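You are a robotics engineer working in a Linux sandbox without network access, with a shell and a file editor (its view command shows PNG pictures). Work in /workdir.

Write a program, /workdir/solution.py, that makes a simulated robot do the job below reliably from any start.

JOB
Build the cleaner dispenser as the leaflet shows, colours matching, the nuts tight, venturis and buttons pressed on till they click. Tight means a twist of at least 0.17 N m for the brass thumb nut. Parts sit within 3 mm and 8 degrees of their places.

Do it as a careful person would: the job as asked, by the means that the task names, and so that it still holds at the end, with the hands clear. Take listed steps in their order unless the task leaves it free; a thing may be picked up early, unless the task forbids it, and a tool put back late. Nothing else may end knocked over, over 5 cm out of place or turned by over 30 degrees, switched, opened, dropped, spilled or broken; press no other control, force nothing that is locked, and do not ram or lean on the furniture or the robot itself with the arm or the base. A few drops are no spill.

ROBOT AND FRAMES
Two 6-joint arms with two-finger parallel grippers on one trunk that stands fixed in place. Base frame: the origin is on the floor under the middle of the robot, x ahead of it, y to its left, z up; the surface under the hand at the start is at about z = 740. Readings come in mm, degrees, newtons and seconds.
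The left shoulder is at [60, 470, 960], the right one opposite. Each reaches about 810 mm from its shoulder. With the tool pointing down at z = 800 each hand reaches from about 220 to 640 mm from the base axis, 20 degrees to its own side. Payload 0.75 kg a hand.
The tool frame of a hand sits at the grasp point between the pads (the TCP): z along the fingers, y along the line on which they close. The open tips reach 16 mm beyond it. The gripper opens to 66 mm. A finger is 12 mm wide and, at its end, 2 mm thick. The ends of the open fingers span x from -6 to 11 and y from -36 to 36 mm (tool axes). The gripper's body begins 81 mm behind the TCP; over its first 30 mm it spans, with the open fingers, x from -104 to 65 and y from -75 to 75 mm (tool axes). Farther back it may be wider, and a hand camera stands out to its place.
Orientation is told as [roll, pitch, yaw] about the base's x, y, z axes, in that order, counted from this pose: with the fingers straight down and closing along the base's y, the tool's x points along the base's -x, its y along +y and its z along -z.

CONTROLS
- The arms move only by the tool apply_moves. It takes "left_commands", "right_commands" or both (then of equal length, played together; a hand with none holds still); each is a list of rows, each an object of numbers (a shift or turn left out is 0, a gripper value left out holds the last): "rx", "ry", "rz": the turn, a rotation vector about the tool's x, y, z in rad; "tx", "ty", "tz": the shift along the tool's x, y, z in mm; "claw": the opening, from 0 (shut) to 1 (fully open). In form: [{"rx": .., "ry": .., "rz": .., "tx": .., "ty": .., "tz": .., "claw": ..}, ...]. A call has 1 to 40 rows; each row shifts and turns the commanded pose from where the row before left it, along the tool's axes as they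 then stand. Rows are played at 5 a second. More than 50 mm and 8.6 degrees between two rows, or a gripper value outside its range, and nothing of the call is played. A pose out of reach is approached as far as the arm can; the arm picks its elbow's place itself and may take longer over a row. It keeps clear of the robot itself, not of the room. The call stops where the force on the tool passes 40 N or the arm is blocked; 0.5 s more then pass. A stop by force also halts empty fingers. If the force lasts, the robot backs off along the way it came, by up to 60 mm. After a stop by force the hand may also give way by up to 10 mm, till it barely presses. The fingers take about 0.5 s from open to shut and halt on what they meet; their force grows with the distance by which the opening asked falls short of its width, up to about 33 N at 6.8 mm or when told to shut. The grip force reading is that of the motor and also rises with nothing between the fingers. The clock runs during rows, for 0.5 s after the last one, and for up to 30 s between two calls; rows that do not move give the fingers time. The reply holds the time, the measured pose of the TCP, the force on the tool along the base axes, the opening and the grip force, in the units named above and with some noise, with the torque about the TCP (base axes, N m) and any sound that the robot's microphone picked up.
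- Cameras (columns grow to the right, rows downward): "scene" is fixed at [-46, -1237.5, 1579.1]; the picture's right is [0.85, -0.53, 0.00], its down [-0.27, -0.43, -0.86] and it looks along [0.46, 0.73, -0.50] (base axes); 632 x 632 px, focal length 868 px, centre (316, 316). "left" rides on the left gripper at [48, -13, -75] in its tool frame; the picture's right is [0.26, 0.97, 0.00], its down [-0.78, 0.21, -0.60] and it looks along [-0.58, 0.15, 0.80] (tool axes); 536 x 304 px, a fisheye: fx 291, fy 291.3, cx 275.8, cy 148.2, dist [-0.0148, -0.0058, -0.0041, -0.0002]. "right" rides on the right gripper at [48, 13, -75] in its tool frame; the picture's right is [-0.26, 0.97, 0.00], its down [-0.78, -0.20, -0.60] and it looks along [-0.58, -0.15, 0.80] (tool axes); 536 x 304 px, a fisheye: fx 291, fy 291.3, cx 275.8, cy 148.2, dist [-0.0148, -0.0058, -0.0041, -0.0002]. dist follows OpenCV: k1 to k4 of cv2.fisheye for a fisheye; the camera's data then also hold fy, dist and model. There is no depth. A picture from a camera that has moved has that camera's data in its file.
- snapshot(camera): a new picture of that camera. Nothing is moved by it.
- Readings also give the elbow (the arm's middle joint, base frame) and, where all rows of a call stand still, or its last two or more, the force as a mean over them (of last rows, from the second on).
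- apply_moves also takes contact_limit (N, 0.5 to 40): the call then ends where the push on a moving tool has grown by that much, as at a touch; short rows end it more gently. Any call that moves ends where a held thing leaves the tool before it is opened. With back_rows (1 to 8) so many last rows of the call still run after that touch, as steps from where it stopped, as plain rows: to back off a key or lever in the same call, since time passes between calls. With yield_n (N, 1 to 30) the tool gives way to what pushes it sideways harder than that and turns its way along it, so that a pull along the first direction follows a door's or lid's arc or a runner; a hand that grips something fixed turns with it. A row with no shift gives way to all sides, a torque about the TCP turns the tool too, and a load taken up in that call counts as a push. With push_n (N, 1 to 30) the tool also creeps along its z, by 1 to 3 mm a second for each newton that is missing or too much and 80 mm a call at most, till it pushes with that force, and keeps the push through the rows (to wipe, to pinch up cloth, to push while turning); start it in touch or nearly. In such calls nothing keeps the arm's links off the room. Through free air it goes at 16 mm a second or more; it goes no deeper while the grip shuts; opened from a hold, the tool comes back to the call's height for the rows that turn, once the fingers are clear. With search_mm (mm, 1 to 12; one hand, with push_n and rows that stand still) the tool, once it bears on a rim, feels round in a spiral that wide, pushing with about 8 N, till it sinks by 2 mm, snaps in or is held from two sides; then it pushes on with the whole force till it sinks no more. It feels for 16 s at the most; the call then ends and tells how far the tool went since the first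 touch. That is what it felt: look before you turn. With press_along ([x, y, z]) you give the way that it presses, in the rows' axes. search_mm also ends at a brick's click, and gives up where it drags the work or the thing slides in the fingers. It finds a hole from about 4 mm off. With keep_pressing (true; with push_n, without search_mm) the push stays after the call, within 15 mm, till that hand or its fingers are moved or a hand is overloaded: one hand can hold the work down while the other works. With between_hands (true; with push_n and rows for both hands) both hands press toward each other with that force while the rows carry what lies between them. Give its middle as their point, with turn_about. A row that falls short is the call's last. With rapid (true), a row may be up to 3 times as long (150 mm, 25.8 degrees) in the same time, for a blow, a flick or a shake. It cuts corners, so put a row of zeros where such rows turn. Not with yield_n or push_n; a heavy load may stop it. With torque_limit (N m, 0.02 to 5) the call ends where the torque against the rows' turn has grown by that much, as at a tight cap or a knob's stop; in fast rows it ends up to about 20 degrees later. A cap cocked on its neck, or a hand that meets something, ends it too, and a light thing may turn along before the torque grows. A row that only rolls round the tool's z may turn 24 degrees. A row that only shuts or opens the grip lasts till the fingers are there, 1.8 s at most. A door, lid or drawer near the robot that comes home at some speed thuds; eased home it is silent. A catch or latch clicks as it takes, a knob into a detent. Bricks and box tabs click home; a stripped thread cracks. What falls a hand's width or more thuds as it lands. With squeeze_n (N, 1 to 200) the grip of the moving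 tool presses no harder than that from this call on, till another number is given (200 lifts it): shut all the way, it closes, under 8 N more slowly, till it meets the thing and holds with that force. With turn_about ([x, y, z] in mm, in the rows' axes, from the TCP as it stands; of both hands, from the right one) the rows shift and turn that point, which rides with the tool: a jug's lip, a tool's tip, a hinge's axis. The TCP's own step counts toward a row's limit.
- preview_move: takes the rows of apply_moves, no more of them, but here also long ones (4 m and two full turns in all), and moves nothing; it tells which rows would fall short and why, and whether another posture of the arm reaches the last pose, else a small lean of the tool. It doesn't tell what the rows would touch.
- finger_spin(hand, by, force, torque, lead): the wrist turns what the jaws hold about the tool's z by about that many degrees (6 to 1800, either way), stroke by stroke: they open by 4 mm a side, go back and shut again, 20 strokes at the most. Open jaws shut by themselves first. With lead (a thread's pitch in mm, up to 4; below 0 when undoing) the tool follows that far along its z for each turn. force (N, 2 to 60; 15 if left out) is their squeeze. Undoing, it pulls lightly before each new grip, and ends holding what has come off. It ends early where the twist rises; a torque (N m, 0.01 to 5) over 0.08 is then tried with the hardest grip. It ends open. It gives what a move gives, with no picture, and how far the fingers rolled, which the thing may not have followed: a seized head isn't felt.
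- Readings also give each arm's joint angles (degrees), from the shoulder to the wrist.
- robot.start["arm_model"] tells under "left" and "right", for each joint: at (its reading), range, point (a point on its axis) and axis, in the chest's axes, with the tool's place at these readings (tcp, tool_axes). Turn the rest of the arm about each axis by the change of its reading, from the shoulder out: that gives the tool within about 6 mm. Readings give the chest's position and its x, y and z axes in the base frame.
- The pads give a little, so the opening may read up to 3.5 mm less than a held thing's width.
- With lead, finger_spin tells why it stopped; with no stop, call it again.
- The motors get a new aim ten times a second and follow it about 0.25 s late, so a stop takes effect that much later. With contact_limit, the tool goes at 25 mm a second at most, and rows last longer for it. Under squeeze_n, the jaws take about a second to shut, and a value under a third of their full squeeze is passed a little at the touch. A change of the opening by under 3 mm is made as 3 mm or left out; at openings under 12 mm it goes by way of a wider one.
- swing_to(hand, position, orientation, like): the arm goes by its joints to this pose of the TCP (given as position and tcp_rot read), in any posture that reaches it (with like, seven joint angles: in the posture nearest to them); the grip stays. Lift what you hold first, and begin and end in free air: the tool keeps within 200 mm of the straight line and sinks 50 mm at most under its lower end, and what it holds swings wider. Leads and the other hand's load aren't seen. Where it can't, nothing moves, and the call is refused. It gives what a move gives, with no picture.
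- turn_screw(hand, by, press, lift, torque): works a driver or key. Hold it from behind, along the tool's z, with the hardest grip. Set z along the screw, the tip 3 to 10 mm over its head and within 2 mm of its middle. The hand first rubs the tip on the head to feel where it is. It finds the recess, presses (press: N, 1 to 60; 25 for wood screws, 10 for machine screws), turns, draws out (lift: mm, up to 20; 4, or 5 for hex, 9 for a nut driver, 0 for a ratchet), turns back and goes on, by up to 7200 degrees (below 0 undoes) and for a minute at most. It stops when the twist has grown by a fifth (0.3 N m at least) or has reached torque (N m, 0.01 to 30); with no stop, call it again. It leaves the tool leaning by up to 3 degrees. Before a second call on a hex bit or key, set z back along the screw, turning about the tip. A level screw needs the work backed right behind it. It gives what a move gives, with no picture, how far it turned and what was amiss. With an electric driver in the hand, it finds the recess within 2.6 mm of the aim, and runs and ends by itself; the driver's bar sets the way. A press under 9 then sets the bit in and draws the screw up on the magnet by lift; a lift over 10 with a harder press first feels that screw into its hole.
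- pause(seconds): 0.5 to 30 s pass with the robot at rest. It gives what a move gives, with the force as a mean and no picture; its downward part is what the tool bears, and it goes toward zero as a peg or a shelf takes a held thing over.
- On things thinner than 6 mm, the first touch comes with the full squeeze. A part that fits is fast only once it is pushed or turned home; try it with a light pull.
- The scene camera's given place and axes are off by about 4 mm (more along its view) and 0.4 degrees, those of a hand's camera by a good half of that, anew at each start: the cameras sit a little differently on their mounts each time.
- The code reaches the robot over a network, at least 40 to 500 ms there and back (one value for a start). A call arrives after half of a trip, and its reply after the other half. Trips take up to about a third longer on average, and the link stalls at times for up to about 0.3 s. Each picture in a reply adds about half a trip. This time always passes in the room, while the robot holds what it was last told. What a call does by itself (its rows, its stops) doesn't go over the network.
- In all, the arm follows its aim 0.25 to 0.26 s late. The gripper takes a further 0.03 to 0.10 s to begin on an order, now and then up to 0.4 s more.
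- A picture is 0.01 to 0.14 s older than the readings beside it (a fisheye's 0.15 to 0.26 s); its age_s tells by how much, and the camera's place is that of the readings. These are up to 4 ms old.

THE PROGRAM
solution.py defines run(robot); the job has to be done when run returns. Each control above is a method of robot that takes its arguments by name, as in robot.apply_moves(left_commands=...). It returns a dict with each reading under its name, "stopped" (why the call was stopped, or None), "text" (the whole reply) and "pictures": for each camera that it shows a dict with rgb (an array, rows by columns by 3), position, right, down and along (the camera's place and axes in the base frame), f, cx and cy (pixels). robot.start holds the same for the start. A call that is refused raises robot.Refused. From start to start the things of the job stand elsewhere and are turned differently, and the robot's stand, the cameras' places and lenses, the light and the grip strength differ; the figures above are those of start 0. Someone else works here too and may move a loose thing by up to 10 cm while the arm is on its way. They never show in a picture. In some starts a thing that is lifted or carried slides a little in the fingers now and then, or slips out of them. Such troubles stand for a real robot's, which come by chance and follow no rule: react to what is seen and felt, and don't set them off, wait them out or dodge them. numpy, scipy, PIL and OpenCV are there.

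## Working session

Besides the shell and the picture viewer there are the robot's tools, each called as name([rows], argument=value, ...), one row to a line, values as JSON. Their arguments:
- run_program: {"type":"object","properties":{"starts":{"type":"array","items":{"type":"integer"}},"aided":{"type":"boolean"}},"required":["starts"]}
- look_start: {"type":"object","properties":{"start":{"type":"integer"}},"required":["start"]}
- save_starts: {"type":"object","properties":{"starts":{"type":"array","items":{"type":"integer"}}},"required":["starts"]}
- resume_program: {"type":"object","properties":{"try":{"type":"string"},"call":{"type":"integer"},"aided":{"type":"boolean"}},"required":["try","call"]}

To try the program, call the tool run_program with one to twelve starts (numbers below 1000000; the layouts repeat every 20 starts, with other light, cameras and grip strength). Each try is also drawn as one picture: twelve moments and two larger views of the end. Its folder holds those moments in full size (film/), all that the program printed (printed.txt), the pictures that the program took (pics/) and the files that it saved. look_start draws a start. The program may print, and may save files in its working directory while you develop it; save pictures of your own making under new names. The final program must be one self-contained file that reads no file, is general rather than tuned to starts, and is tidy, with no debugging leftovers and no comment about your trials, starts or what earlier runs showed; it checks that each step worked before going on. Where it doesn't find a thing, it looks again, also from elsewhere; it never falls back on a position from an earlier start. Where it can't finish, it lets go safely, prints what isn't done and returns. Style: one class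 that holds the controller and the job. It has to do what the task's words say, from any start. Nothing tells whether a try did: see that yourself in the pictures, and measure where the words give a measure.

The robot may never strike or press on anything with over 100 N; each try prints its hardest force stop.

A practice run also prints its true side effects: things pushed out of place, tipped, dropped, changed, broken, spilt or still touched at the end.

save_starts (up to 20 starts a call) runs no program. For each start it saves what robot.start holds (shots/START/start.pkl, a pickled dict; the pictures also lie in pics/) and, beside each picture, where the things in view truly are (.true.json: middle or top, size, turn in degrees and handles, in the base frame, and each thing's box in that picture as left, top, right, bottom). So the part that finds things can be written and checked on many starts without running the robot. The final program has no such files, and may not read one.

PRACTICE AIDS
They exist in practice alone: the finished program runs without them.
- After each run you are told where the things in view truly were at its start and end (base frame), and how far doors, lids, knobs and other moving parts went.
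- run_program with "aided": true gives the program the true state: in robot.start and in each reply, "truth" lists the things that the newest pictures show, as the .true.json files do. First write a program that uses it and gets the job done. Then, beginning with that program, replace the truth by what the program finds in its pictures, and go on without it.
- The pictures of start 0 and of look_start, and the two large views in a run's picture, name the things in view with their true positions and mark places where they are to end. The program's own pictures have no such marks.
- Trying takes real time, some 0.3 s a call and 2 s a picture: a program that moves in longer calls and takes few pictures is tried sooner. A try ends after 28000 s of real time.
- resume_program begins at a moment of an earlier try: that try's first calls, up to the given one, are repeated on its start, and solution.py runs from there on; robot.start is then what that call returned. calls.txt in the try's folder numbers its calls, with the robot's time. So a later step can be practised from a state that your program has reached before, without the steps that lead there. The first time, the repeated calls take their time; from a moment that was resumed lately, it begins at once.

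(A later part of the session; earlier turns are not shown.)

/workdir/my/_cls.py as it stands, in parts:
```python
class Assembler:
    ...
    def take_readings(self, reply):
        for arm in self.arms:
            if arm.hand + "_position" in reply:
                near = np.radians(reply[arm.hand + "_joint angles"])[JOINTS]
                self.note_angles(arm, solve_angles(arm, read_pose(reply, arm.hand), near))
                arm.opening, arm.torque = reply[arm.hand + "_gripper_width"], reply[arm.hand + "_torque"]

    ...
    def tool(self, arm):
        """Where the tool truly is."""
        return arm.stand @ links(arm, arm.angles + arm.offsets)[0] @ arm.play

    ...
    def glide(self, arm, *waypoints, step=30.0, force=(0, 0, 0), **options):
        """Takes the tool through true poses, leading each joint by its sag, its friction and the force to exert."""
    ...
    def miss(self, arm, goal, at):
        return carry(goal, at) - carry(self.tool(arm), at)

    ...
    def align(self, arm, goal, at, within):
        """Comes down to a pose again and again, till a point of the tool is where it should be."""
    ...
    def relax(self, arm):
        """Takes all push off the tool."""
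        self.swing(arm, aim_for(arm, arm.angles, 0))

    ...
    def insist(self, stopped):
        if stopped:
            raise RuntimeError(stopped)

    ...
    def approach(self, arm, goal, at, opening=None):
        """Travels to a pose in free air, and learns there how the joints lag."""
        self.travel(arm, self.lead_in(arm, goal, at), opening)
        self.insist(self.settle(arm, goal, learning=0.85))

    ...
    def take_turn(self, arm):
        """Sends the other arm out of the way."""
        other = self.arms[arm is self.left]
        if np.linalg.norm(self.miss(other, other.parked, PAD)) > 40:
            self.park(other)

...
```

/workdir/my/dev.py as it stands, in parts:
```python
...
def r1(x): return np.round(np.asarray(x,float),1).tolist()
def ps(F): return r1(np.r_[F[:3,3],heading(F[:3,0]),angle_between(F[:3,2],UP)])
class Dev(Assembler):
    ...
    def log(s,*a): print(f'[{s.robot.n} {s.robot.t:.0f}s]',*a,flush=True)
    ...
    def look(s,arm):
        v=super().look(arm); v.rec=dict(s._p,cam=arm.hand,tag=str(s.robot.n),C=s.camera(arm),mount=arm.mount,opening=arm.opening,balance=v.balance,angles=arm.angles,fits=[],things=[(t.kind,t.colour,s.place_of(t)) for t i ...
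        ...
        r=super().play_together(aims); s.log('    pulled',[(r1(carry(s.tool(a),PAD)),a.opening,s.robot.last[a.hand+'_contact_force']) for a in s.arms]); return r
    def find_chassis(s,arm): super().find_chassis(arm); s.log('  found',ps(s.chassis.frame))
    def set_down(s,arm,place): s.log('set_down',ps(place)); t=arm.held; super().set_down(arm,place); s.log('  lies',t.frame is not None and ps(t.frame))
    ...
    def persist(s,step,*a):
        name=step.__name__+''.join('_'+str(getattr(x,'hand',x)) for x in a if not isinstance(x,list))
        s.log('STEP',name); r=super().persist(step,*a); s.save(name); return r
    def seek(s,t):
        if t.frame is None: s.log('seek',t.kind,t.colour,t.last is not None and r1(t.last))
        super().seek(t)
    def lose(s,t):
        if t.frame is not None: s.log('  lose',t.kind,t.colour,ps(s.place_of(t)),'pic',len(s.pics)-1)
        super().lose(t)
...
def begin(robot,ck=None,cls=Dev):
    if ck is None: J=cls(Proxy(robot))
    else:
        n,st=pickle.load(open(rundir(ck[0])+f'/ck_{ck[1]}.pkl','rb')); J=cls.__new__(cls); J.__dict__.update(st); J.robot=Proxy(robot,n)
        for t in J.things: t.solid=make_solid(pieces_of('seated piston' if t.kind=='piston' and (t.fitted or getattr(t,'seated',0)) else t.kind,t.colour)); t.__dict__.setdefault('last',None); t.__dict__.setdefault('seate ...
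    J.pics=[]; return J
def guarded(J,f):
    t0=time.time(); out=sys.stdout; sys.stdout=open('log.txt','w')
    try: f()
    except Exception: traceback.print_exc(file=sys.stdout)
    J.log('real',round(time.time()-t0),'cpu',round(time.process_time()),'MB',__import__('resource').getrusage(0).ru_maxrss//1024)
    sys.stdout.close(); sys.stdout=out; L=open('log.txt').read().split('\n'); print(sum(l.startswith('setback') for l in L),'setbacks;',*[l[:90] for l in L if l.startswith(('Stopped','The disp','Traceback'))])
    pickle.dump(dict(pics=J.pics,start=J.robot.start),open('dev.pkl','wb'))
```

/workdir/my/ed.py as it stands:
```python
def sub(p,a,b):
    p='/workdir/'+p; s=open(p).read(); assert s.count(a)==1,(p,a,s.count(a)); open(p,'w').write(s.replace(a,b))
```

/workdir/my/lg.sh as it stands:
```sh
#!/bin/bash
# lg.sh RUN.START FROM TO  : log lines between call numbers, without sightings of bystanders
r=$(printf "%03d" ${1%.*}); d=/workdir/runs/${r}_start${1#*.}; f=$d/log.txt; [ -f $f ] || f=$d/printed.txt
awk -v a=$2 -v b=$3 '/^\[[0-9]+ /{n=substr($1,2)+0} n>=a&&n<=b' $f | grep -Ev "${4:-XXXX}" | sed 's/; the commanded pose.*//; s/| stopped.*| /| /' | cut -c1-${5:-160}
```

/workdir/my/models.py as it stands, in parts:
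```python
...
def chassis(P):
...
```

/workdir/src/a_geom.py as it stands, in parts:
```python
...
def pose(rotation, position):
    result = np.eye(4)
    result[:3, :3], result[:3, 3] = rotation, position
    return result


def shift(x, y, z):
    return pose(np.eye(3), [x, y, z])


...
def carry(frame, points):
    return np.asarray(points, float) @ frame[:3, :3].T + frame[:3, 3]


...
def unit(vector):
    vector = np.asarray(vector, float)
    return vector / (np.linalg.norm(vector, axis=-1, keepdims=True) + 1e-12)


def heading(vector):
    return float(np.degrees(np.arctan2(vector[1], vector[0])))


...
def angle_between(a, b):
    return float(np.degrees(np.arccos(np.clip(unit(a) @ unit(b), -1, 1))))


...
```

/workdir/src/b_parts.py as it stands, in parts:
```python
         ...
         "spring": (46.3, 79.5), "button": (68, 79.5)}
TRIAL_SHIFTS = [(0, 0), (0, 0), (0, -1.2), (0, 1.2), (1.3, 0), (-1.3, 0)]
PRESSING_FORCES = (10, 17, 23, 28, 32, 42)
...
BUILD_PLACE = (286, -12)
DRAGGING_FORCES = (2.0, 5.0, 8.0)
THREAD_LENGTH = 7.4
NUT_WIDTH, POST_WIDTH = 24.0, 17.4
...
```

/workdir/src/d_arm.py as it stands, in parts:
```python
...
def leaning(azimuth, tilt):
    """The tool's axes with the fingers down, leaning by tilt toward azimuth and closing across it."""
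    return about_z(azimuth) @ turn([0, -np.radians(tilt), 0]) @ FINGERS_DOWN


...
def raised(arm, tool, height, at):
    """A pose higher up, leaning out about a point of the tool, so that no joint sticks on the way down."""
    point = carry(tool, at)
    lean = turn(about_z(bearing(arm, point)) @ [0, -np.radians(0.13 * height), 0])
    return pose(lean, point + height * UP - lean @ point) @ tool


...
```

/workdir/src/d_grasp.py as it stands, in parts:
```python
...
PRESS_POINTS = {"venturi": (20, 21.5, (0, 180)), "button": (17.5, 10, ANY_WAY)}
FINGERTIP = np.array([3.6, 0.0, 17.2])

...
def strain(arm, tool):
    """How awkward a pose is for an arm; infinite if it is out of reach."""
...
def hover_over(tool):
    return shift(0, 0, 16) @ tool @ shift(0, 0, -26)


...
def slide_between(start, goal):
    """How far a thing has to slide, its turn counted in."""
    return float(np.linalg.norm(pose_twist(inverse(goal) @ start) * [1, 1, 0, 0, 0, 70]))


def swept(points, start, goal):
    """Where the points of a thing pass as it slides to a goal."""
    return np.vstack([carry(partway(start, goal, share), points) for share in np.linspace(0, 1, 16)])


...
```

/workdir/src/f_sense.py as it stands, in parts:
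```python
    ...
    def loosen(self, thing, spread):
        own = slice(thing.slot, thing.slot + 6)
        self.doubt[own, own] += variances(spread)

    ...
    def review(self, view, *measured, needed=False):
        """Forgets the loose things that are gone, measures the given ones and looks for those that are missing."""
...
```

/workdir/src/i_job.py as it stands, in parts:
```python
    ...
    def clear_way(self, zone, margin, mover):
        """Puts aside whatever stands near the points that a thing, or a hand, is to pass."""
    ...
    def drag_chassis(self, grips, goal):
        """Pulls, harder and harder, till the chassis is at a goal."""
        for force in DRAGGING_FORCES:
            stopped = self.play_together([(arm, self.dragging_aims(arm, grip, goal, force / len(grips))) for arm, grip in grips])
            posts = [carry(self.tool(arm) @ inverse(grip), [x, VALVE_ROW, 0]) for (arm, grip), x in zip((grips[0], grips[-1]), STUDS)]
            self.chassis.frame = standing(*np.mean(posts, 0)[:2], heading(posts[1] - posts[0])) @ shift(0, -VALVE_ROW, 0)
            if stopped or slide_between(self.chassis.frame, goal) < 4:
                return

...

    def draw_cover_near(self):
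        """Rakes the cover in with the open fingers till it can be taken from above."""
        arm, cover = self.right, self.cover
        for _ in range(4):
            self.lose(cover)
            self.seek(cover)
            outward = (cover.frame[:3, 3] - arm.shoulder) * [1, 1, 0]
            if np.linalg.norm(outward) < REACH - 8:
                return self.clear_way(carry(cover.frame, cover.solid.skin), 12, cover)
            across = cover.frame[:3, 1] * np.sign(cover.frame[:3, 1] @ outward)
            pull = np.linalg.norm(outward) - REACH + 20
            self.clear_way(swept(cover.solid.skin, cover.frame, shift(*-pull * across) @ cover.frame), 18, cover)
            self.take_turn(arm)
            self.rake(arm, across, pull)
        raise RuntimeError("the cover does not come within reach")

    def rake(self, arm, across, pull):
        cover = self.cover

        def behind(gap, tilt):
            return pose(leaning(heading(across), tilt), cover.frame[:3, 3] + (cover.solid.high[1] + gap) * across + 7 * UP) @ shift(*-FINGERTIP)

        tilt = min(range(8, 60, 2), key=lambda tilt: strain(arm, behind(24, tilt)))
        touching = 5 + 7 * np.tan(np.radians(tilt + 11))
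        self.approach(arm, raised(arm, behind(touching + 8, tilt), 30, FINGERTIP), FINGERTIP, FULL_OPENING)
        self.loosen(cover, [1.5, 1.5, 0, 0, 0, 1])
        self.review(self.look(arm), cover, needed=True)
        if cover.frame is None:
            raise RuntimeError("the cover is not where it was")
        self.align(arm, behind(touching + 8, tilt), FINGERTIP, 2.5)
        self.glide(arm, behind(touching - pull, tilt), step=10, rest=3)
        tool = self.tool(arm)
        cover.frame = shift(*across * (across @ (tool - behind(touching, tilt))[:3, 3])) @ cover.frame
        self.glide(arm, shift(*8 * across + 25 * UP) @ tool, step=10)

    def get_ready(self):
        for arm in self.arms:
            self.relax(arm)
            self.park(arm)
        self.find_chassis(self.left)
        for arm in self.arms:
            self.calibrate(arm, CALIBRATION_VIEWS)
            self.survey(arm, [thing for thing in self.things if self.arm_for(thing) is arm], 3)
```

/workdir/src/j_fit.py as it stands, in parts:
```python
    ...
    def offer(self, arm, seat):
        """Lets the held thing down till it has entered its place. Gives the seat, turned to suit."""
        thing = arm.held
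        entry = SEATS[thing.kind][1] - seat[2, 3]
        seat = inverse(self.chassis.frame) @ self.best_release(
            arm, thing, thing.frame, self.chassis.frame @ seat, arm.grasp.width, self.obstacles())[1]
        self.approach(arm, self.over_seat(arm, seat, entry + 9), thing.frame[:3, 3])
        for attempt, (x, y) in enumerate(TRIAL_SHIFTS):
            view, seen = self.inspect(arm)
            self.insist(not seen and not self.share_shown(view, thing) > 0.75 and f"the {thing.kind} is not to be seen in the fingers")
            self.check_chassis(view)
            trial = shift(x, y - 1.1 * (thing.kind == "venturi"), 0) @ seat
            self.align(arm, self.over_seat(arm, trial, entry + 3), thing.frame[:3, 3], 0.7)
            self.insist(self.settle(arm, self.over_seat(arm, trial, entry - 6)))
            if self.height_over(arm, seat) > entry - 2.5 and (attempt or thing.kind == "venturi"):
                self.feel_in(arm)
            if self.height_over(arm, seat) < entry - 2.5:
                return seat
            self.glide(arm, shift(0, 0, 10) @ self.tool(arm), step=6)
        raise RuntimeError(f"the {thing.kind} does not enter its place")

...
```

```bash
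cd /workdir && for d in runs/048_* runs/044_*; do awk '/STEP install_nut_brass_-110/{f=1} f&&/  held /{g=1} g&&/left nut/{print "L",$(NF-5),$(NF-4),$(NF-3); exit} g&&/ rel /{sub(/.* rel /,""); printf "%s%s%s| ",$1,$2,$3} g&&/see.*chassis/{printf "c%s%s ",$7,$8} g&&/feel_in/{printf "F "}' $d/log.txt | sed "s/^/${d: -3} /; s/\[//g" | cut -c1-230; done; cd my; python3 view.py 48.115 "[41]" 1 1.3; cp a.png b.png; python3 view.py 48.112 "[71,72,73]" 3 1.3; python3 -c "
import cv2,numpy as np
a,b=cv2.imread('a.png'),cv2.imread('b.png'); w=b.shape[1]
cv2.imwrite('a.png',np.vstack([np.hstack([b,a[:,:w]]),a[:,w:]]))"
```

```text
102 -1.3,1.4,22.4,| c(0.72,66, -0.1,-0.4,12.9,| -0.6,-0.1,9.6,| c(0.66,66, 0.3,0.4,12.9,| 0.1,-0.1,4.2,| 0.1,-0.6,-0.4,| c(0.52,68, L 0.4, -0.2, 0.0,
104 -1.6,-0.1,22.6,| c(0.47,59, 0.1,0.3,13.4,| -0.1,0.6,9.6,| c(0.55,68, 0.0,0.4,12.5,| -0.0,0.6,4.0,| 0.2,-0.0,-0.2,| c(0.61,60, L 0.7, 0.1, 0.1,
105 -0.0,0.8,20.3,| c(0.51,75, -0.0,-0.7,12.6,| -0.1,0.1,4.2,| 0.4,0.2,-0.9,| c(0.55,61, L 0.9, 0.2, 0.1,
107 -1.0,1.6,22.5,| c(0.68,77, -0.2,-0.4,13.2,| 0.3,-0.4,7.8,| c(0.7,72, 0.1,-0.1,12.6,| 0.2,0.3,3.5,| 0.7,-0.2,-1.5,| c(0.55,72, L 0.8, -0.4, -0.2,
112 -0.8,1.3,22.9,| c(0.53,66, -0.2,-0.4,13.2,| -0.9,0.2,10.0,| c(0.48,57, 0.1,0.0,12.7,| -0.6,0.7,10.0,| F -3.0,1.7,5.5,| F -1.3,0.0,5.2,| F -2.3,0.6,7.5,| F -2.6,0.8,4.8,| F 137.7,103.0,-51.9,| 0.0,1.4,20.4,| c(0.49,59, 0.2,-0.4
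114 0.1,0.6,19.4,| c(0.71,71, -0.3,-0.5,13.3,| -0.3,0.1,4.7,| 0.1,-0.1,-1.1,| c(0.58,52, L 0.4, -0.1, 0.0,
115 -0.7,1.3,22.8,| c(0.6,73, -0.5,-0.1,13.5,| -0.2,0.4,9.4,| c(0.55,70, 0.2,0.1,12.3,| -0.1,0.3,8.7,| F -1.8,1.0,3.4,| F 1.4,-0.4,-2.9,| c(0.58,65, L 1.0, -0.3, -0.2,
117 -0.3,0.5,19.9,| c(0.59,80, -0.3,-0.2,13.0,| -0.7,-0.5,3.6,| -0.0,-0.3,-0.3,| c(0.61,79, L 0.3, -0.1, -0.0,
118 -0.3,0.4,19.7,| c(0.74,127, -0.6,0.0,13.1,| 0.4,0.4,5.0,| -0.6,0.7,-0.3,| c(0.66,64, L 0.6, -0.3, -0.1,
123 -0.5,0.8,19.4,| c(0.61,77, 0.3,-0.3,12.7,| 0.2,0.0,4.5,| -0.2,0.1,-0.9,| c(0.63,64, L 0.2, -0.2, 0.0,
131 -0.5,1.3,22.9,| c(0.64,79, -0.4,0.7,14.2,| -0.6,-0.1,13.1,| 0.0,-0.2,4.7,| -0.1,0.3,-1.4,| c(0.63,66, L 0.2, -0.1, -0.0,
100 -0.2,1.3,21.7,| c(0.75,68, -0.2,0.3,13.9,| -0.1,0.1,13.4,| -0.3,0.7,11.1,| c(0.6,71, 0.2,0.1,12.4,| -0.6,0.5,10.3,| F -2.0,0.8,3.8,| F 1.3,-0.8,-0.8,| c(0.58,61, L 0.3, -0.4, -0.0,
101 -0.0,1.1,20.0,| c(0.72,89, -1.0,-0.4,13.2,| 0.8,0.7,12.6,| -0.1,0.1,13.1,| 0.4,-0.1,4.0,| -0.3,0.4,0.1,| c(0.57,71, L 1.0, -0.2, -0.2,
106 -1.6,0.4,22.7,| c(0.76,75, -0.3,0.5,13.6,| 0.8,0.4,13.0,| -0.4,-0.2,13.3,| 0.2,0.0,3.9,| 0.1,-0.1,-0.4,| c(0.6,54, L 0.8, -0.2, -0.1,
108 -1.7,0.2,25.0,| c(0.68,68, -0.7,1.1,13.5,| -0.2,-0.1,12.7,| 0.3,-0.5,4.4,| 0.2,0.1,-0.2,| c(0.7,52, L 0.8, 0.2, 0.1,
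109 -1.5,0.3,22.0,| c(0.71,89, 0.2,0.6,13.2,| -0.4,0.1,12.4,| 0.3,0.9,3.7,| 0.1,0.3,-0.7,| c(0.56,77, L 0.6, 0.1, 0.0,
110 -0.8,-0.4,20.6,| c(0.73,109, -0.0,-0.2,12.7,| -1.1,1.0,10.7,| c(0.67,71, 0.3,0.7,12.9,| -0.3,0.2,12.6,| 0.0,0.1,3.9,| -0.3,0.1,-0.6,| c(0.63,46, L 0.8, 0.0, -0.1,
113 -2.1,1.3,25.2,| c(0.69,70, -0.1,0.8,13.0,| 0.3,-0.3,12.9,| -2.0,0.7,11.0,| c(0.67,63, -0.2,1.6,12.5,| 0.2,-0.3,12.3,| -0.8,-0.0,4.8,| -0.4,0.4,0.2,| c(0.72,50, L 0.6, -0.1, -0.2,
119 -0.7,-0.2,19.7,| c(0.61,70, 0.1,0.6,13.1,| -2.8,1.6,12.8,| c(0.68,71, -0.2,0.1,12.9,| -3.4,1.7,12.8,| F 2.3,-0.9,1.4,| c(0.72,51, L 0.6, 0.1, -0.1,
```

View /workdir/my/a.png

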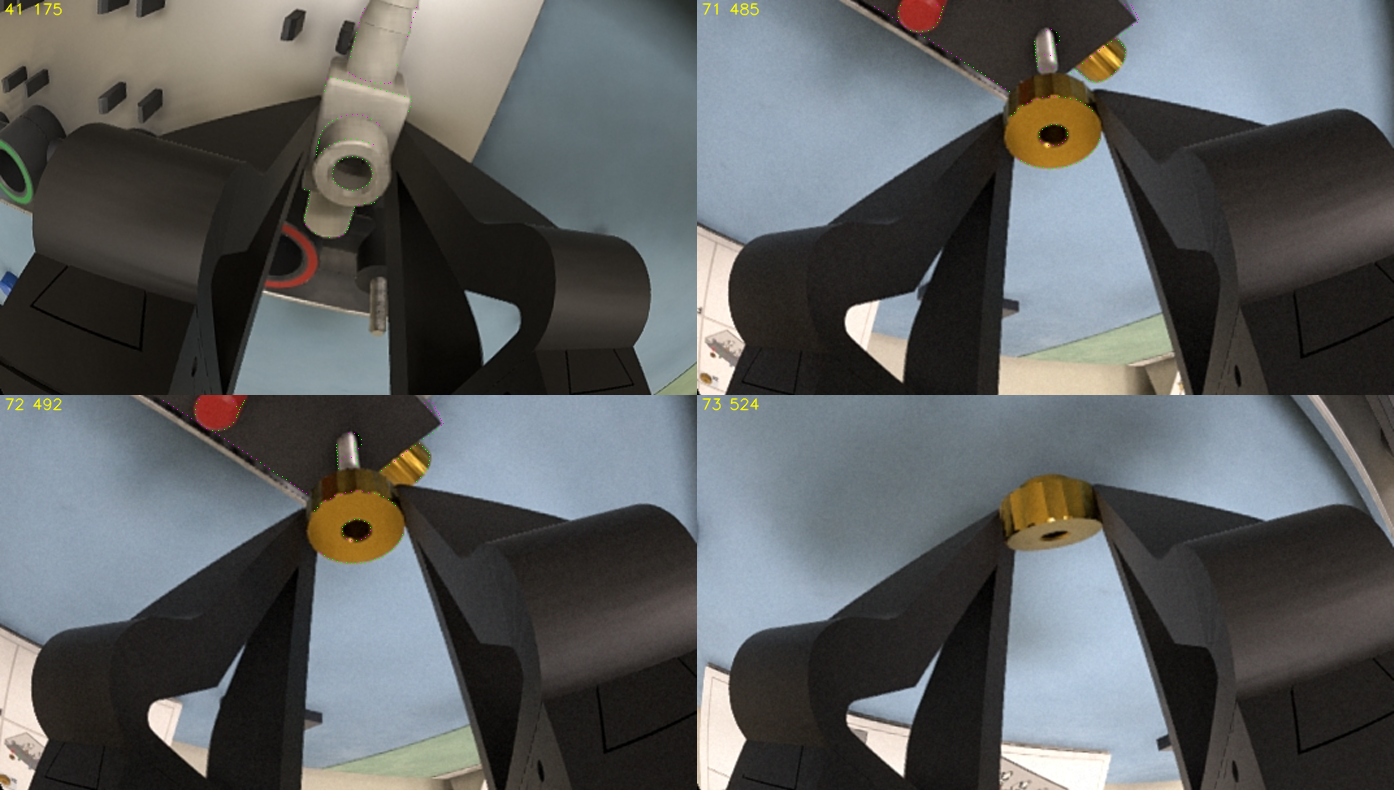

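```bash
cd /workdir && for d in runs/048_* runs/044_*; do awk '/STEP install_nut_brass_110/{f=1} f&&/  held /{g=1} g&&/left nut/{print "L",$(NF-5),$(NF-4),$(NF-3); exit} g&&/ rel /{sub(/.* rel /,""); if(n++)printf "%s%s%s| ",$1,$2,$3} g&&/feel_in/{printf "F "}' $d/log.txt | sed "s/^/${d: -3} /; s/\[//g" | cut -c1-230; done; for k in venturi tip piston cover spring button; do grep -h " left $k" runs/048_*/log.txt runs/044_*/log.txt | grep -v False | sed 's/.*\[//; s/\]//' | awk -F, -v k=$k '{for(i=1;i<=3;i++){s[i]+=$i;q[i]+=$i*$i}n++}END{printf "%s n=%d",k,n; for(i=1;i<=3;i++)printf " %.2f±%.2f",s[i]/n,sqrt(q[i]/n-(s[i]/n)^2); print ""}'; done; grep -h "    nut \[" runs/048_*/log.txt | sed 's/.*nut \[//; s/\].*//' | awk -F, '{k=($1>0); s[k]+=$1; y[k]+=$2; n[k]++}END{for(k in n)print k,s[k]/n[k],y[k]/n[k]}'
```

```text
102 -0.1,0.6,12.5,| -0.2,0.1,3.4,| 0.3,0.1,-0.5,| L 0.7, -0.3, 0.1,
104 0.6,-0.5,13.0,| 0.5,0.0,12.2,| -0.1,-0.4,3.2,| 0.5,-0.1,-0.1,| L 0.7, -0.4, 0.4,
105 -1.4,0.2,12.7,| 0.2,-0.3,12.2,| 0.7,0.5,3.7,| 0.5,0.2,-0.6,| L 0.7, -0.4, 0.3,
107 -0.0,0.3,12.5,| -0.3,0.1,4.3,| 0.2,-0.5,-0.9,| L 0.3, -0.6, 0.0,
112 -0.3,-0.5,12.7,| 0.3,-0.0,4.0,| 0.4,-0.3,0.0,| L 0.7, -0.4, 0.2,
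114 0.5,-0.5,12.0,| -0.1,0.0,12.7,| -0.3,0.0,3.9,| 0.1,-0.0,-0.0,| L 0.7, -0.1, 0.2,
115 -0.4,-0.4,12.4,| 0.1,-0.8,3.4,| -0.1,-0.5,-0.1,| L 0.1, -0.1, 0.2,
117 1.0,0.1,12.4,| 0.0,0.1,13.0,| -0.4,-0.0,3.6,| 0.2,-0.7,-0.9,| L 0.5, -0.8, 0.1,
118 1.0,-0.3,12.0,| -0.3,-0.2,12.3,| 0.2,0.6,3.5,| 0.2,0.5,-0.4,| L 0.6, -0.2, 0.3,
123 0.0,-0.9,12.7,| -0.6,-0.4,13.1,| 0.1,-0.4,3.7,| 0.5,-0.6,-0.4,| L 0.7, -0.6, 0.0,
131 -0.2,-0.2,12.2,| -0.5,-0.2,3.6,| -0.1,-0.4,-1.1,| L 0.3, -0.5, 0.2,
101 0.5,0.3,12.0,| 0.0,-0.6,4.0,| 0.8,-0.1,-0.7,| L 1.0, -0.2, 0.0,
106 -0.9,-0.5,12.8,| 0.7,0.5,12.5,| -0.5,-0.5,12.6,| -0.0,-0.4,3.4,| 0.4,-0.3,-0.3,| L 0.6, -0.4, 0.1,
108 0.4,-0.9,12.0,| 0.7,0.3,12.1,| 0.7,-0.7,12.3,| -0.4,-0.2,12.9,| 0.2,-0.2,3.7,| 0.2,-0.3,-0.5,| L 0.7, -0.2, 0.0,
109 -0.3,1.1,11.8,| -0.5,0.2,12.8,| 0.4,-0.1,3.5,| 0.4,-0.3,0.2,| L 0.2, 0.1, 0.3,
110 0.3,0.0,12.9,| 0.9,0.0,3.9,| 0.5,0.1,-0.2,| L 0.8, -0.5, 0.2,
113 0.3,0.3,13.0,| -0.0,0.3,4.1,| 0.6,0.1,-0.3,| L 0.5, -0.2, 0.1,
119 0.8,-0.1,12.5,| -0.2,-0.3,12.2,| -0.0,0.7,3.8,| -0.0,0.3,-1.1,| L 0.4, -0.2, 0.3,
venturi n=150 245.71±215.57 127.09±122.24 434.12±364.41
tip n=120 338.97±339.36 129.75±134.03 371.28±371.42
piston n=124 296.78±291.02 114.99±126.20 381.94±369.81
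cover n=19 -0.24±0.10 0.09±0.61 0.35±0.30
spring n=54 -0.33±0.65 0.24±0.46 0.06±0.10
button n=54 -0.02±0.25 -0.35±0.36 0.51±0.15
0 -109.391 46.617
1 110.517 46.3989
```

```bash
cd /workdir && cp src/i_job.py my/i_job_rake.bak && python3 - <<'E'
import sys,re; sys.path.insert(0,'my')
from ed import sub
sub('src/j_fit.py','''trial = shift(x, y - 1.1 * (thing.kind == "venturi"), 0) @ seat''','''trial = shift(x, y, 0) @ shift(*ENTRY_SHIFTS.get(thing.kind, (0, 0)), 0) @ seat''')
sub('src/b_parts.py','TRIAL_SHIFTS =','ENTRY_SHIFTS = {"venturi": (0, -1.1), "nut": (0.6, -0.2)}\nTRIAL_SHIFTS =')
sub('src/b_parts.py','DRAGGING_FORCES = (2.0, 5.0, 8.0)','DRAGGING_FORCES = (2.0, 3.5, 5.0, 7.0, 9.0)')
sub('src/i_job.py','''        """Pulls, harder and harder, till the chassis is at a goal."""
        for force in DRAGGING_FORCES:
''','''        """Pulls, harder and harder, till the chassis has come as far as a goal."""
        way = unit(np.ravel([((goal - self.chassis.frame) @ grip)[:3, 3] for _, grip in grips]))
        for force in DRAGGING_FORCES:
''')
sub('src/i_job.py','''            if stopped or slide_between(self.chassis.frame, goal) < 4:
''','''            if stopped or np.ravel([((goal - self.chassis.frame) @ grip)[:3, 3] for _, grip in grips]) @ way < 6:
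''')
s=open('src/i_job.py').read()
a=s.index('    def draw_cover_near'); b=s.index('    def get_ready')
s=s[:a]+'''    def draw_cover_near(self):
        """Draws the cover in till it can be taken from above."""
        arm, cover = self.right, self.cover
        for _ in range(4):
            self.lose(cover)
            self.seek(cover)
            inward = (arm.shoulder - cover.frame[:3, 3]) * [1, 1, 0]
            if np.linalg.norm(inward) < REACH - 8:
                return self.clear_way(carry(cover.frame, cover.solid.skin), 12, cover)
            across = cover.frame[:3, 1] * np.sign(cover.frame[:3, 1] @ inward)
            pull = (np.linalg.norm(inward) - REACH + 20) * across
            self.clear_way(swept(cover.solid.skin, cover.frame, shift(*pull) @ cover.frame), 18, cover)
            self.take_turn(arm)
            self.rake(arm, cover, pull, 12)
        raise RuntimeError("the cover does not come within reach")

    def rake(self, arm, thing, pull, nearer):
        """Slides a thing over the table with the fingertips pressed on its top, a little on the near side."""
        def touch(share, tilt):
            top = np.r_[carry(thing.frame, thing.solid.middle)[:2], carry(thing.frame, thing.solid.skin)[:, 2].max()]
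            return pose(leaning(heading(-pull), tilt), top + nearer * unit(pull) + share * pull) @ shift(*-FINGER_HEEL)

        first, last = (min(range(8, 61, 2), key=lambda tilt: strain(arm, touch(share, tilt))) for share in (0, 1))
        self.approach(arm, hover_over(touch(0, first)), FINGER_HEEL, FULL_OPENING)
        self.loosen(thing, [1.5, 1.5, 0, 0, 0, 1])
        self.review(self.look(arm), thing, needed=True)
        self.insist(thing.frame is None and f"the {thing.kind} is not where it was")
        self.align(arm, shift(0, 0, 3) @ touch(0, first), FINGER_HEEL, 2.5)
        path = [touch(share, first + share * (last - first)) for share in np.linspace(0, 1, 7)]
        self.glide(arm, *path, step=10, rest=3, force=RAKING_FORCE * (0.4 * unit(pull) - UP))
        thing.frame = shift(*-self.miss(arm, path[0], FINGER_HEEL)[:2], 0) @ thing.frame
        self.lift_off(arm)

'''+s[b:]
open('src/i_job.py','w').write(s)
sub('src/d_grasp.py','FINGERTIP = np.array([3.6, 0.0, 17.2])','FINGERTIP, FINGER_HEEL = np.array([[3.6, 0.0, 17.2], [8.6, 0.0, 17.6]])')
sub('src/b_parts.py','THREAD_LENGTH =','RAKING_FORCE = 5.0\nTHREAD_LENGTH =')
sub('my/dev.py','    def find_chassis(s,arm)','''    def rake(s,arm,t,pull,*a): s.log('rake',t.kind,ps(t.frame),r1(pull)); super().rake(arm,t,pull,*a); s.log('  raked',ps(t.frame))
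    def lift_off(s,arm): s.verbose>2 and s.log('    lift from',r1(carry(s.tool(arm),FINGERTIP)),s.robot.last[arm.hand+'_contact_force']); super().lift_off(arm)
    def find_chassis(s,arm)''')
E
cat > solution.py <<'E'
import sys; sys.path.insert(0,'/workdir/my')
from dev import *
def run(robot):
    J=begin(robot,('48.116','install_piston_green_68.0')); J.verbose=3
    def f():
        J.take_readings(robot.start)
        for a in J.arms: J.relax(a)
        J.persist(J.draw_cover_near)
    guarded(J,f)
E
grep -n "^45[3-9]\b" runs/048_start116/calls.txt | cut -c1-150
```

```text
453:453 776.9 s apply_moves
454:454 778.2 s pause
455:455 780.2 s apply_moves
456:456 784.0 s apply_moves
457:457 784.3 s snapshot
458:458 788.2 s apply_moves
459:459 789.2 s swing_to
```

resume_program(try="048_start116", call=457, aided=true)

```text
start 116: the program ran to its end; ended at 827 s after 23 calls; force stops 0; side effects: none; picture: runs/049_start116/film.png
truly, at the start (base frame, mm): dispenser chassis middle [506.0, -5.0, 771.0], turned -108.0 degrees; red piston middle [597.0, 264.0, 770.0], turned 108.0 degrees; yellow metering tip middle [667.0, 150.0, 758.0], turned 91.0 degrees; return spring middle [528.0, -244.0, 751.0], turned 57.0 degrees; blue piston middle [606.0, 340.0, 770.0], turned 62.0 degrees; purple metering tip middle [666.0, 230.0, 758.0], turned 91.0 degrees; return spring middle [409.0, -307.0, 751.0], turned 63.0 degrees; green piston middle [580.0, 194.0, 770.0], turned 97.0 degrees; orange metering tip middle [667.0, 190.0, 758.0], turned 91.0 degrees; return spring middle [391.0, -354.0, 751.0], turned 82.0 degrees; valve cover middle [701.0, -366.0, 747.0], turned -100.0 degrees; venturi middle [481.0, 206.0, 756.0], turned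 -71.0 degrees; red push button middle [556.0, -389.0, 749.0], turned 86.0 degrees; venturi middle [476.0, 262.0, 756.0], turned -102.0 degrees; blue push button middle [417.0, -223.0, 749.0], turned 116.0 degrees; venturi middle [480.0, 358.0, 756.0], turned -56.0 degrees
truly, at the end (base frame, mm): dispenser chassis middle [290.0, -3.0, 771.0], turned -92.0 degrees; red piston middle [337.0, 55.0, 790.0], turned 62.0 degrees; yellow metering tip middle [280.0, 58.0, 785.0], turned 29.0 degrees; return spring middle [528.0, -244.0, 751.0], turned 57.0 degrees; blue piston middle [335.0, -12.0, 790.0], turned 16.0 degrees; purple metering tip middle [278.0, -11.0, 785.0], turned 44.0 degrees; return spring middle [409.0, -307.0, 751.0], turned 63.0 degrees; green piston middle [333.0, -80.0, 790.0], turned 66.0 degrees; orange metering tip middle [276.0, -78.0, 785.0], turned 31.0 degrees; return spring middle [391.0, -354.0, 751.0], turned 82.0 degrees; valve cover middle [641.0, -419.0, 747.0], turned -123.0 degrees; venturi middle [270.0, -78.0, 764.0], turned -91.0 degrees; red push button middle [556.0, -389.0, 749.0], turned 86.0 degrees; venturi middle [274.0, 58.0, 764.0], turned -92.0 degrees; blue push button middle [417.0, -223.0, 749.0], turned 116.0 degrees; venturi middle [272.0, -10.0, 764.0], turned -91.0 degrees
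0 setbacks;
```

```bash
cd /workdir && my/lg.sh 49.116 0 9999 'trav' 150
```

```text
[397 788s] STEP draw_cover_near
[397 788s]   lose cover black [703.7, -361.7, 740.0, 80.8, 0.0] pic -1
[397 788s] seek cover black [703.7, -361.7, 740.0]
[401 795s]   lose nut brass [584.7, -282.1, 740.0, 0.0, 0.0] pic 1
[401 795s]   see 1 cover black (0.83, 187, 2.2) d(tool) [2.9, 3.1, -0.9]
[401 795s] seek nut brass [584.7, -282.1, 740.0]
[405 802s]   see 3 nut brass (0.72, 18, 0.1) d(tool) [0.5, -0.9, -0.0]
[405 802s] rake cover [763.8, -423.9, 740.0, 81.6, 0.0] [-126.9, 18.8, -0.0]
[408 809s]     settle miss [2.2, -1.2, 4.1]
[409 809s]   see 4 cover black (0.85, 292, 2.9) d(tool) [-0.3, -0.1, -1.4]
[412 814s]     settle miss [0.7, 0.7, 1.7]
[413 821s]     lift from [623.6, -401.7, 755.5] [9.0, 0.3, -0.1]
[414 824s]   raked [630.6, -402.7, 740.0, 81.6, 0.0]
[414 824s]   lose cover black [630.6, -402.7, 740.0, 81.6, 0.0] pic 4
[414 824s] seek cover black [630.6, -402.7, 740.0]
[416 827s]   see 5 cover black (0.78, 213, 0.1) d(tool) [3.0, 1.3, -0.4]
[416 827s] CK draw_cover_near pic 6
[416 827s] real 36 cpu 2 MB 135
```

```bash
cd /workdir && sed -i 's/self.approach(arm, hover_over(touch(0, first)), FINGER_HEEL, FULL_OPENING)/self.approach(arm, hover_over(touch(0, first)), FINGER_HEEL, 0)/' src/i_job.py
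```

```text
(no output)
```

resume_program(try="048_start116", call=457, aided=true)

```text
start 116: the program ran to its end; ended at 827 s after 23 calls; force stops 0; side effects: none; picture: runs/050_start116/film.png
truly, at the start (base frame, mm): dispenser chassis middle [506.0, -5.0, 771.0], turned -108.0 degrees; red piston middle [597.0, 264.0, 770.0], turned 108.0 degrees; yellow metering tip middle [667.0, 150.0, 758.0], turned 91.0 degrees; return spring middle [528.0, -244.0, 751.0], turned 57.0 degrees; blue piston middle [606.0, 340.0, 770.0], turned 62.0 degrees; purple metering tip middle [666.0, 230.0, 758.0], turned 91.0 degrees; return spring middle [409.0, -307.0, 751.0], turned 63.0 degrees; green piston middle [580.0, 194.0, 770.0], turned 97.0 degrees; orange metering tip middle [667.0, 190.0, 758.0], turned 91.0 degrees; return spring middle [391.0, -354.0, 751.0], turned 82.0 degrees; valve cover middle [701.0, -366.0, 747.0], turned -100.0 degrees; venturi middle [481.0, 206.0, 756.0], turned -71.0 degrees; red push button middle [556.0, -389.0, 749.0], turned 86.0 degrees; venturi middle [476.0, 262.0, 756.0], turned -102.0 degrees; blue push button middle [417.0, -223.0, 749.0], turned 116.0 degrees; venturi middle [480.0, 358.0, 756.0], turned -56.0 degrees
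truly, at the end (base frame, mm): dispenser chassis middle [290.0, -3.0, 771.0], turned -92.0 degrees; red piston middle [337.0, 55.0, 790.0], turned 62.0 degrees; yellow metering tip middle [280.0, 58.0, 785.0], turned 29.0 degrees; return spring middle [528.0, -244.0, 751.0], turned 57.0 degrees; blue piston middle [335.0, -12.0, 790.0], turned 16.0 degrees; purple metering tip middle [278.0, -11.0, 785.0], turned 44.0 degrees; return spring middle [409.0, -307.0, 751.0], turned 63.0 degrees; green piston middle [333.0, -80.0, 790.0], turned 66.0 degrees; orange metering tip middle [276.0, -78.0, 785.0], turned 31.0 degrees; return spring middle [391.0, -354.0, 751.0], turned 82.0 degrees; valve cover middle [631.0, -404.0, 747.0], turned -82.0 degrees; venturi middle [270.0, -78.0, 764.0], turned -91.0 degrees; red push button middle [556.0, -389.0, 749.0], turned 86.0 degrees; venturi middle [274.0, 58.0, 764.0], turned -92.0 degrees; blue push button middle [417.0, -223.0, 749.0], turned 116.0 degrees; venturi middle [272.0, -10.0, 764.0], turned -91.0 degrees
0 setbacks;
```

```bash
cd /workdir && my/lg.sh 50.116 0 9999 'trav' 150 | tail -12
```

```text
[405 802s]   see 3 nut brass (0.73, 18, 0.1) d(tool) [0.5, -0.9, -0.0]
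[405 802s] rake cover [763.8, -424.2, 740.0, 81.6, 0.0] [-126.9, 18.8, -0.0]
[408 809s]     settle miss [1.9, -1.3, 4.7]
[409 809s]   see 4 cover black (0.85, 289, 3.3) d(tool) [-0.1, -0.2, -1.5]
[412 814s]     settle miss [1.0, 0.1, 1.2]
[413 821s]     lift from [623.0, -402.0, 755.2] [7.0, 0.5, 0.7]
[414 824s]   raked [630.1, -403.0, 740.0, 81.5, 0.0]
[414 824s]   lose cover black [630.1, -403.0, 740.0, 81.5, 0.0] pic 4
[414 824s] seek cover black [630.1, -403.0, 740.0]
[416 827s]   see 5 cover black (0.78, 186, 0.1) d(tool) [4.4, -0.1, -0.2]
[416 827s] CK draw_cover_near pic 6
[416 827s] real 32 cpu 2 MB 134
```

```bash
cd /workdir && python3 - <<'E'
import sys,re; sys.path.insert(0,'my')
from ed import sub
s=open('src/i_job.py').read()
a=s.index('    def draw_cover_near'); b=s.index('    def get_ready')
s=s[:a]+'''    def draw_cover_near(self):
        """Draws the cover in till it can be taken from above."""
        arm, cover = self.right, self.cover
        for _ in range(6):
            self.lose(cover)
            self.seek(cover)
            inward = (arm.shoulder - cover.frame[:3, 3]) * [1, 1, 0]
            away = np.linalg.norm(inward)
            if away < REACH - 8:
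                return self.clear_way(carry(cover.frame, cover.solid.skin), 12, cover)
            across = cover.frame[:3, 1] * np.sign(cover.frame[:3, 1] @ inward)
            hooked = away < HOOKING_REACH - arm.margin and angle_between(across, inward) < 45
            pull = (away - REACH + 20) * across if hooked else 55 * unit(inward)
            self.clear_way(swept(cover.solid.skin, cover.frame, shift(*pull) @ cover.frame), 18 if hooked else 30, cover)
            self.take_turn(arm)
            self.rake(arm, cover, pull, hooked)
        raise RuntimeError("the cover does not come within reach")

    def rake(self, arm, thing, pull, hooked=False):
        """Slides a thing over the table, with the open fingers hooked behind it or the shut ones pressed on its top."""
        def touch(share, tilt):
            middle, radius = carry(thing.frame, thing.solid.middle), thing.solid.high[1]
            if hooked:
                point = middle - 2.5 * UP - (radius + 8 * (not share) + 10 * np.tan(np.radians(tilt + 11))) * unit(pull)
            else:
                point = middle + (middle[2] - TABLE) * UP + 12 * (thing is self.cover) * unit(pull)
            return pose(leaning(heading(-pull), tilt), point + share * pull) @ shift(*-FINGER_HEEL)

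        first, last = (min(range(8, 61, 2), key=lambda tilt: strain(arm, touch(share, tilt))) for share in (0, 1))
        self.insist(strain(arm, touch(0, first)) == np.inf and f"the {thing.kind} is too far away")
        self.approach(arm, raised(arm, touch(0, first), 30, FINGER_HEEL), FINGER_HEEL, FULL_OPENING * hooked)
        self.loosen(thing, [1.5, 1.5, 0, 0, 0, 1])
        self.review(self.look(arm), thing, needed=True)
        self.insist(thing.frame is None and f"the {thing.kind} is not where it was")
        self.align(arm, shift(0, 0, 0 if hooked else 3) @ touch(0, first), FINGER_HEEL, 2.5)
        path = [touch(share, first + share * (last - first)) for share in np.linspace(0, 1, 5)]
        self.glide(arm, *path[hooked:], step=10, rest=3, force=(not hooked) * RAKING_FORCE * (0.4 * unit(pull) - UP))
        self.glide(arm, shift(*25 * UP - 8 * unit(pull)) @ self.tool(arm), step=10)
        thing.frame = shift(*pull) @ thing.frame

'''+s[b:]
open('src/i_job.py','w').write(s)
sub('src/b_parts.py','RAKING_FORCE = 5.0','HOOKING_REACH, RAKING_FORCE = 668.0, 5.0')
E
```

```text
(no output)
```

resume_program(try="048_start116", call=457, aided=true)

```text
start 116: the program ran to its end; ended at 814 s after 19 calls; force stops 0; side effects: none; picture: runs/051_start116/film.png
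truly, at the start (base frame, mm): dispenser chassis middle [506.0, -5.0, 771.0], turned -108.0 degrees; red piston middle [597.0, 264.0, 770.0], turned 108.0 degrees; yellow metering tip middle [667.0, 150.0, 758.0], turned 91.0 degrees; return spring middle [528.0, -244.0, 751.0], turned 57.0 degrees; blue piston middle [606.0, 340.0, 770.0], turned 62.0 degrees; purple metering tip middle [666.0, 230.0, 758.0], turned 91.0 degrees; return spring middle [409.0, -307.0, 751.0], turned 63.0 degrees; green piston middle [580.0, 194.0, 770.0], turned 97.0 degrees; orange metering tip middle [667.0, 190.0, 758.0], turned 91.0 degrees; return spring middle [391.0, -354.0, 751.0], turned 82.0 degrees; valve cover middle [701.0, -366.0, 747.0], turned -100.0 degrees; venturi middle [481.0, 206.0, 756.0], turned -71.0 degrees; red push button middle [556.0, -389.0, 749.0], turned 86.0 degrees; venturi middle [476.0, 262.0, 756.0], turned -102.0 degrees; blue push button middle [417.0, -223.0, 749.0], turned 116.0 degrees; venturi middle [480.0, 358.0, 756.0], turned -56.0 degrees
truly, at the end (base frame, mm): dispenser chassis middle [290.0, -3.0, 771.0], turned -92.0 degrees; red piston middle [337.0, 55.0, 790.0], turned 62.0 degrees; yellow metering tip middle [280.0, 58.0, 785.0], turned 29.0 degrees; return spring middle [528.0, -244.0, 751.0], turned 57.0 degrees; blue piston middle [335.0, -12.0, 790.0], turned 16.0 degrees; purple metering tip middle [278.0, -11.0, 785.0], turned 44.0 degrees; return spring middle [409.0, -307.0, 751.0], turned 63.0 degrees; green piston middle [333.0, -80.0, 790.0], turned 66.0 degrees; orange metering tip middle [276.0, -78.0, 785.0], turned 31.0 degrees; return spring middle [391.0, -354.0, 751.0], turned 82.0 degrees; valve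 cover middle [760.0, -429.0, 747.0], turned -99.0 degrees; venturi middle [270.0, -78.0, 764.0], turned -91.0 degrees; red push button middle [556.0, -389.0, 749.0], turned 86.0 degrees; venturi middle [274.0, 58.0, 764.0], turned -92.0 degrees; blue push button middle [417.0, -223.0, 749.0], turned 116.0 degrees; venturi middle [272.0, -10.0, 764.0], turned -91.0 degrees
0 setbacks; Traceback (most recent call last):
```

```bash
cd /workdir && my/lg.sh 51.116 0 9999 'trav' 150 | tail -22
```

```text
  File "/workdir/my/dev.py", line 113, in guarded
    try: f()
         ~^^
  File "solution.py", line 8, in f
    J.persist(J.draw_cover_near)
    ~~~~~~~~~^^^^^^^^^^^^^^^^^^^
  File "/workdir/my/dev.py", line 88, in persist
    s.log('STEP',name); r=super().persist(step,*a); s.save(name); return r
                          ~~~~~~~~~~~~~~~^^^^^^^^^
  File "/workdir/my/_cls.py", line 524, in persist
    return step(*arguments)
  File "/workdir/my/_cls.py", line 793, in draw_cover_near
    self.rake(arm, cover, pull, hooked)
    ~~~~~~~~~^^^^^^^^^^^^^^^^^^^^^^^^^^
  File "/workdir/my/dev.py", line 49, in rake
    def rake(s,arm,t,pull,*a): s.log('rake',t.kind,ps(t.frame),r1(pull)); super().rake(arm,t,pull,*a); s.log('  raked',ps(t.frame))
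                                                                          ~~~~~~~~~~~~^^^^^^^^^^^^^^^
  File "/workdir/my/_cls.py", line 814, in rake
    self.glide(arm, *path[hooked:], step=10, rest=3, force=(not hooked) * RAKING_FORCE * (0.4 * unit(pull) - UP))
                     ~~~~^^^^^^^^^
TypeError: slice indices must be integers or None or have an __index__ method
[412 814s] real 16 cpu 1 MB 132
```

```bash
cd /workdir && sed -i 's/\*path\[hooked:\], step/*path, step/' src/i_job.py
```

```text
(no output)
```

resume_program(try="048_start116", call=457, aided=true)

```text
start 116: the program ran to its end; ended at 847 s after 34 calls; force stops 0; side effects: none; picture: runs/052_start116/film.png
truly, at the start (base frame, mm): dispenser chassis middle [506.0, -5.0, 771.0], turned -108.0 degrees; red piston middle [597.0, 264.0, 770.0], turned 108.0 degrees; yellow metering tip middle [667.0, 150.0, 758.0], turned 91.0 degrees; return spring middle [528.0, -244.0, 751.0], turned 57.0 degrees; blue piston middle [606.0, 340.0, 770.0], turned 62.0 degrees; purple metering tip middle [666.0, 230.0, 758.0], turned 91.0 degrees; return spring middle [409.0, -307.0, 751.0], turned 63.0 degrees; green piston middle [580.0, 194.0, 770.0], turned 97.0 degrees; orange metering tip middle [667.0, 190.0, 758.0], turned 91.0 degrees; return spring middle [391.0, -354.0, 751.0], turned 82.0 degrees; valve cover middle [701.0, -366.0, 747.0], turned -100.0 degrees; venturi middle [481.0, 206.0, 756.0], turned -71.0 degrees; red push button middle [556.0, -389.0, 749.0], turned 86.0 degrees; venturi middle [476.0, 262.0, 756.0], turned -102.0 degrees; blue push button middle [417.0, -223.0, 749.0], turned 116.0 degrees; venturi middle [480.0, 358.0, 756.0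], turned -56.0 degrees
truly, at the end (base frame, mm): dispenser chassis middle [290.0, -3.0, 771.0], turned -92.0 degrees; red piston middle [337.0, 55.0, 790.0], turned 62.0 degrees; yellow metering tip middle [280.0, 58.0, 785.0], turned 29.0 degrees; return spring middle [528.0, -244.0, 751.0], turned 57.0 degrees; blue piston middle [335.0, -12.0, 790.0], turned 16.0 degrees; purple metering tip middle [278.0, -11.0, 785.0], turned 44.0 degrees; return spring middle [409.0, -307.0, 751.0], turned 63.0 degrees; green piston middle [333.0, -80.0, 790.0], turned 66.0 degrees; orange metering tip middle [276.0, -78.0, 785.0], turned 31.0 degrees; return spring middle [391.0, -354.0, 751.0], turned 82.0 degrees; valve cover middle [637.0, -416.0, 747.0], turned -105.0 degrees; venturi middle [270.0, -78.0, 764.0], turned -91.0 degrees; red push button middle [556.0, -389.0, 749.0], turned 86.0 degrees; venturi middle [274.0, 58.0, 764.0], turned -92.0 degrees; blue push button middle [417.0, -223.0, 749.0], turned 116.0 degrees; venturi middle [272.0, -10.0, 764.0], turned -91.0 degrees
0 setbacks;
```

```bash
cd /workdir && my/lg.sh 52.116 0 9999 'trav' 150 | tail -22
```

```text
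[401 795s]   lose nut brass [584.7, -282.1, 740.0, 0.0, 0.0] pic 1
[401 795s]   see 1 cover black (0.83, 185, 0.1) d(tool) [3.8, 4.8, -1.1]
[401 795s] seek nut brass [584.7, -282.1, 740.0]
[405 802s]   see 3 nut brass (0.75, 19, 0.1) d(tool) [0.5, -1.0, -0.0]
[405 802s] rake cover [763.7, -424.0, 740.0, 81.6, 0.0] [-54.9, -3.6, 0.0]
[408 810s]     settle miss [2.3, 1.3, 5.2]
[409 810s]   see 4 cover black (0.86, 294, 2.5) d(tool) [-0.4, 0.4, -1.2]
[412 814s]     settle miss [0.9, -1.7, 1.0]
[414 821s]   raked [708.3, -427.2, 740.0, 81.6, 0.0]
[414 821s]   lose cover black [708.3, -427.2, 740.0, 81.6, 0.0] pic 4
[414 821s] seek cover black [708.3, -427.2, 740.0]
[416 824s]   see 5 cover black (0.8, 169, 0.1) d(tool) [2.0, 0.2, -0.3]
[416 824s] rake cover [707.6, -427.7, 740.0, 76.2, 0.0] [-69.9, 17.2, -0.0]
[419 832s]     settle miss [-0.1, -0.3, 0.5]
[420 832s]   see 6 cover black (0.86, 125, 0.4) d(tool) [-0.8, 0.0, 0.3]
[423 836s]     settle miss [-0.1, -0.5, 0.3]
[425 843s]   raked [638.4, -410.6, 740.0, 76.0, 0.0]
[425 843s]   lose cover black [638.4, -410.6, 740.0, 76.0, 0.0] pic 6
[425 843s] seek cover black [638.4, -410.6, 740.0]
[427 847s]   see 7 cover black (0.78, 170, 0.1) d(tool) [1.7, 0.1, -0.2]
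[427 847s] CK draw_cover_near pic 8
[427 847s] real 36 cpu 2 MB 134
```

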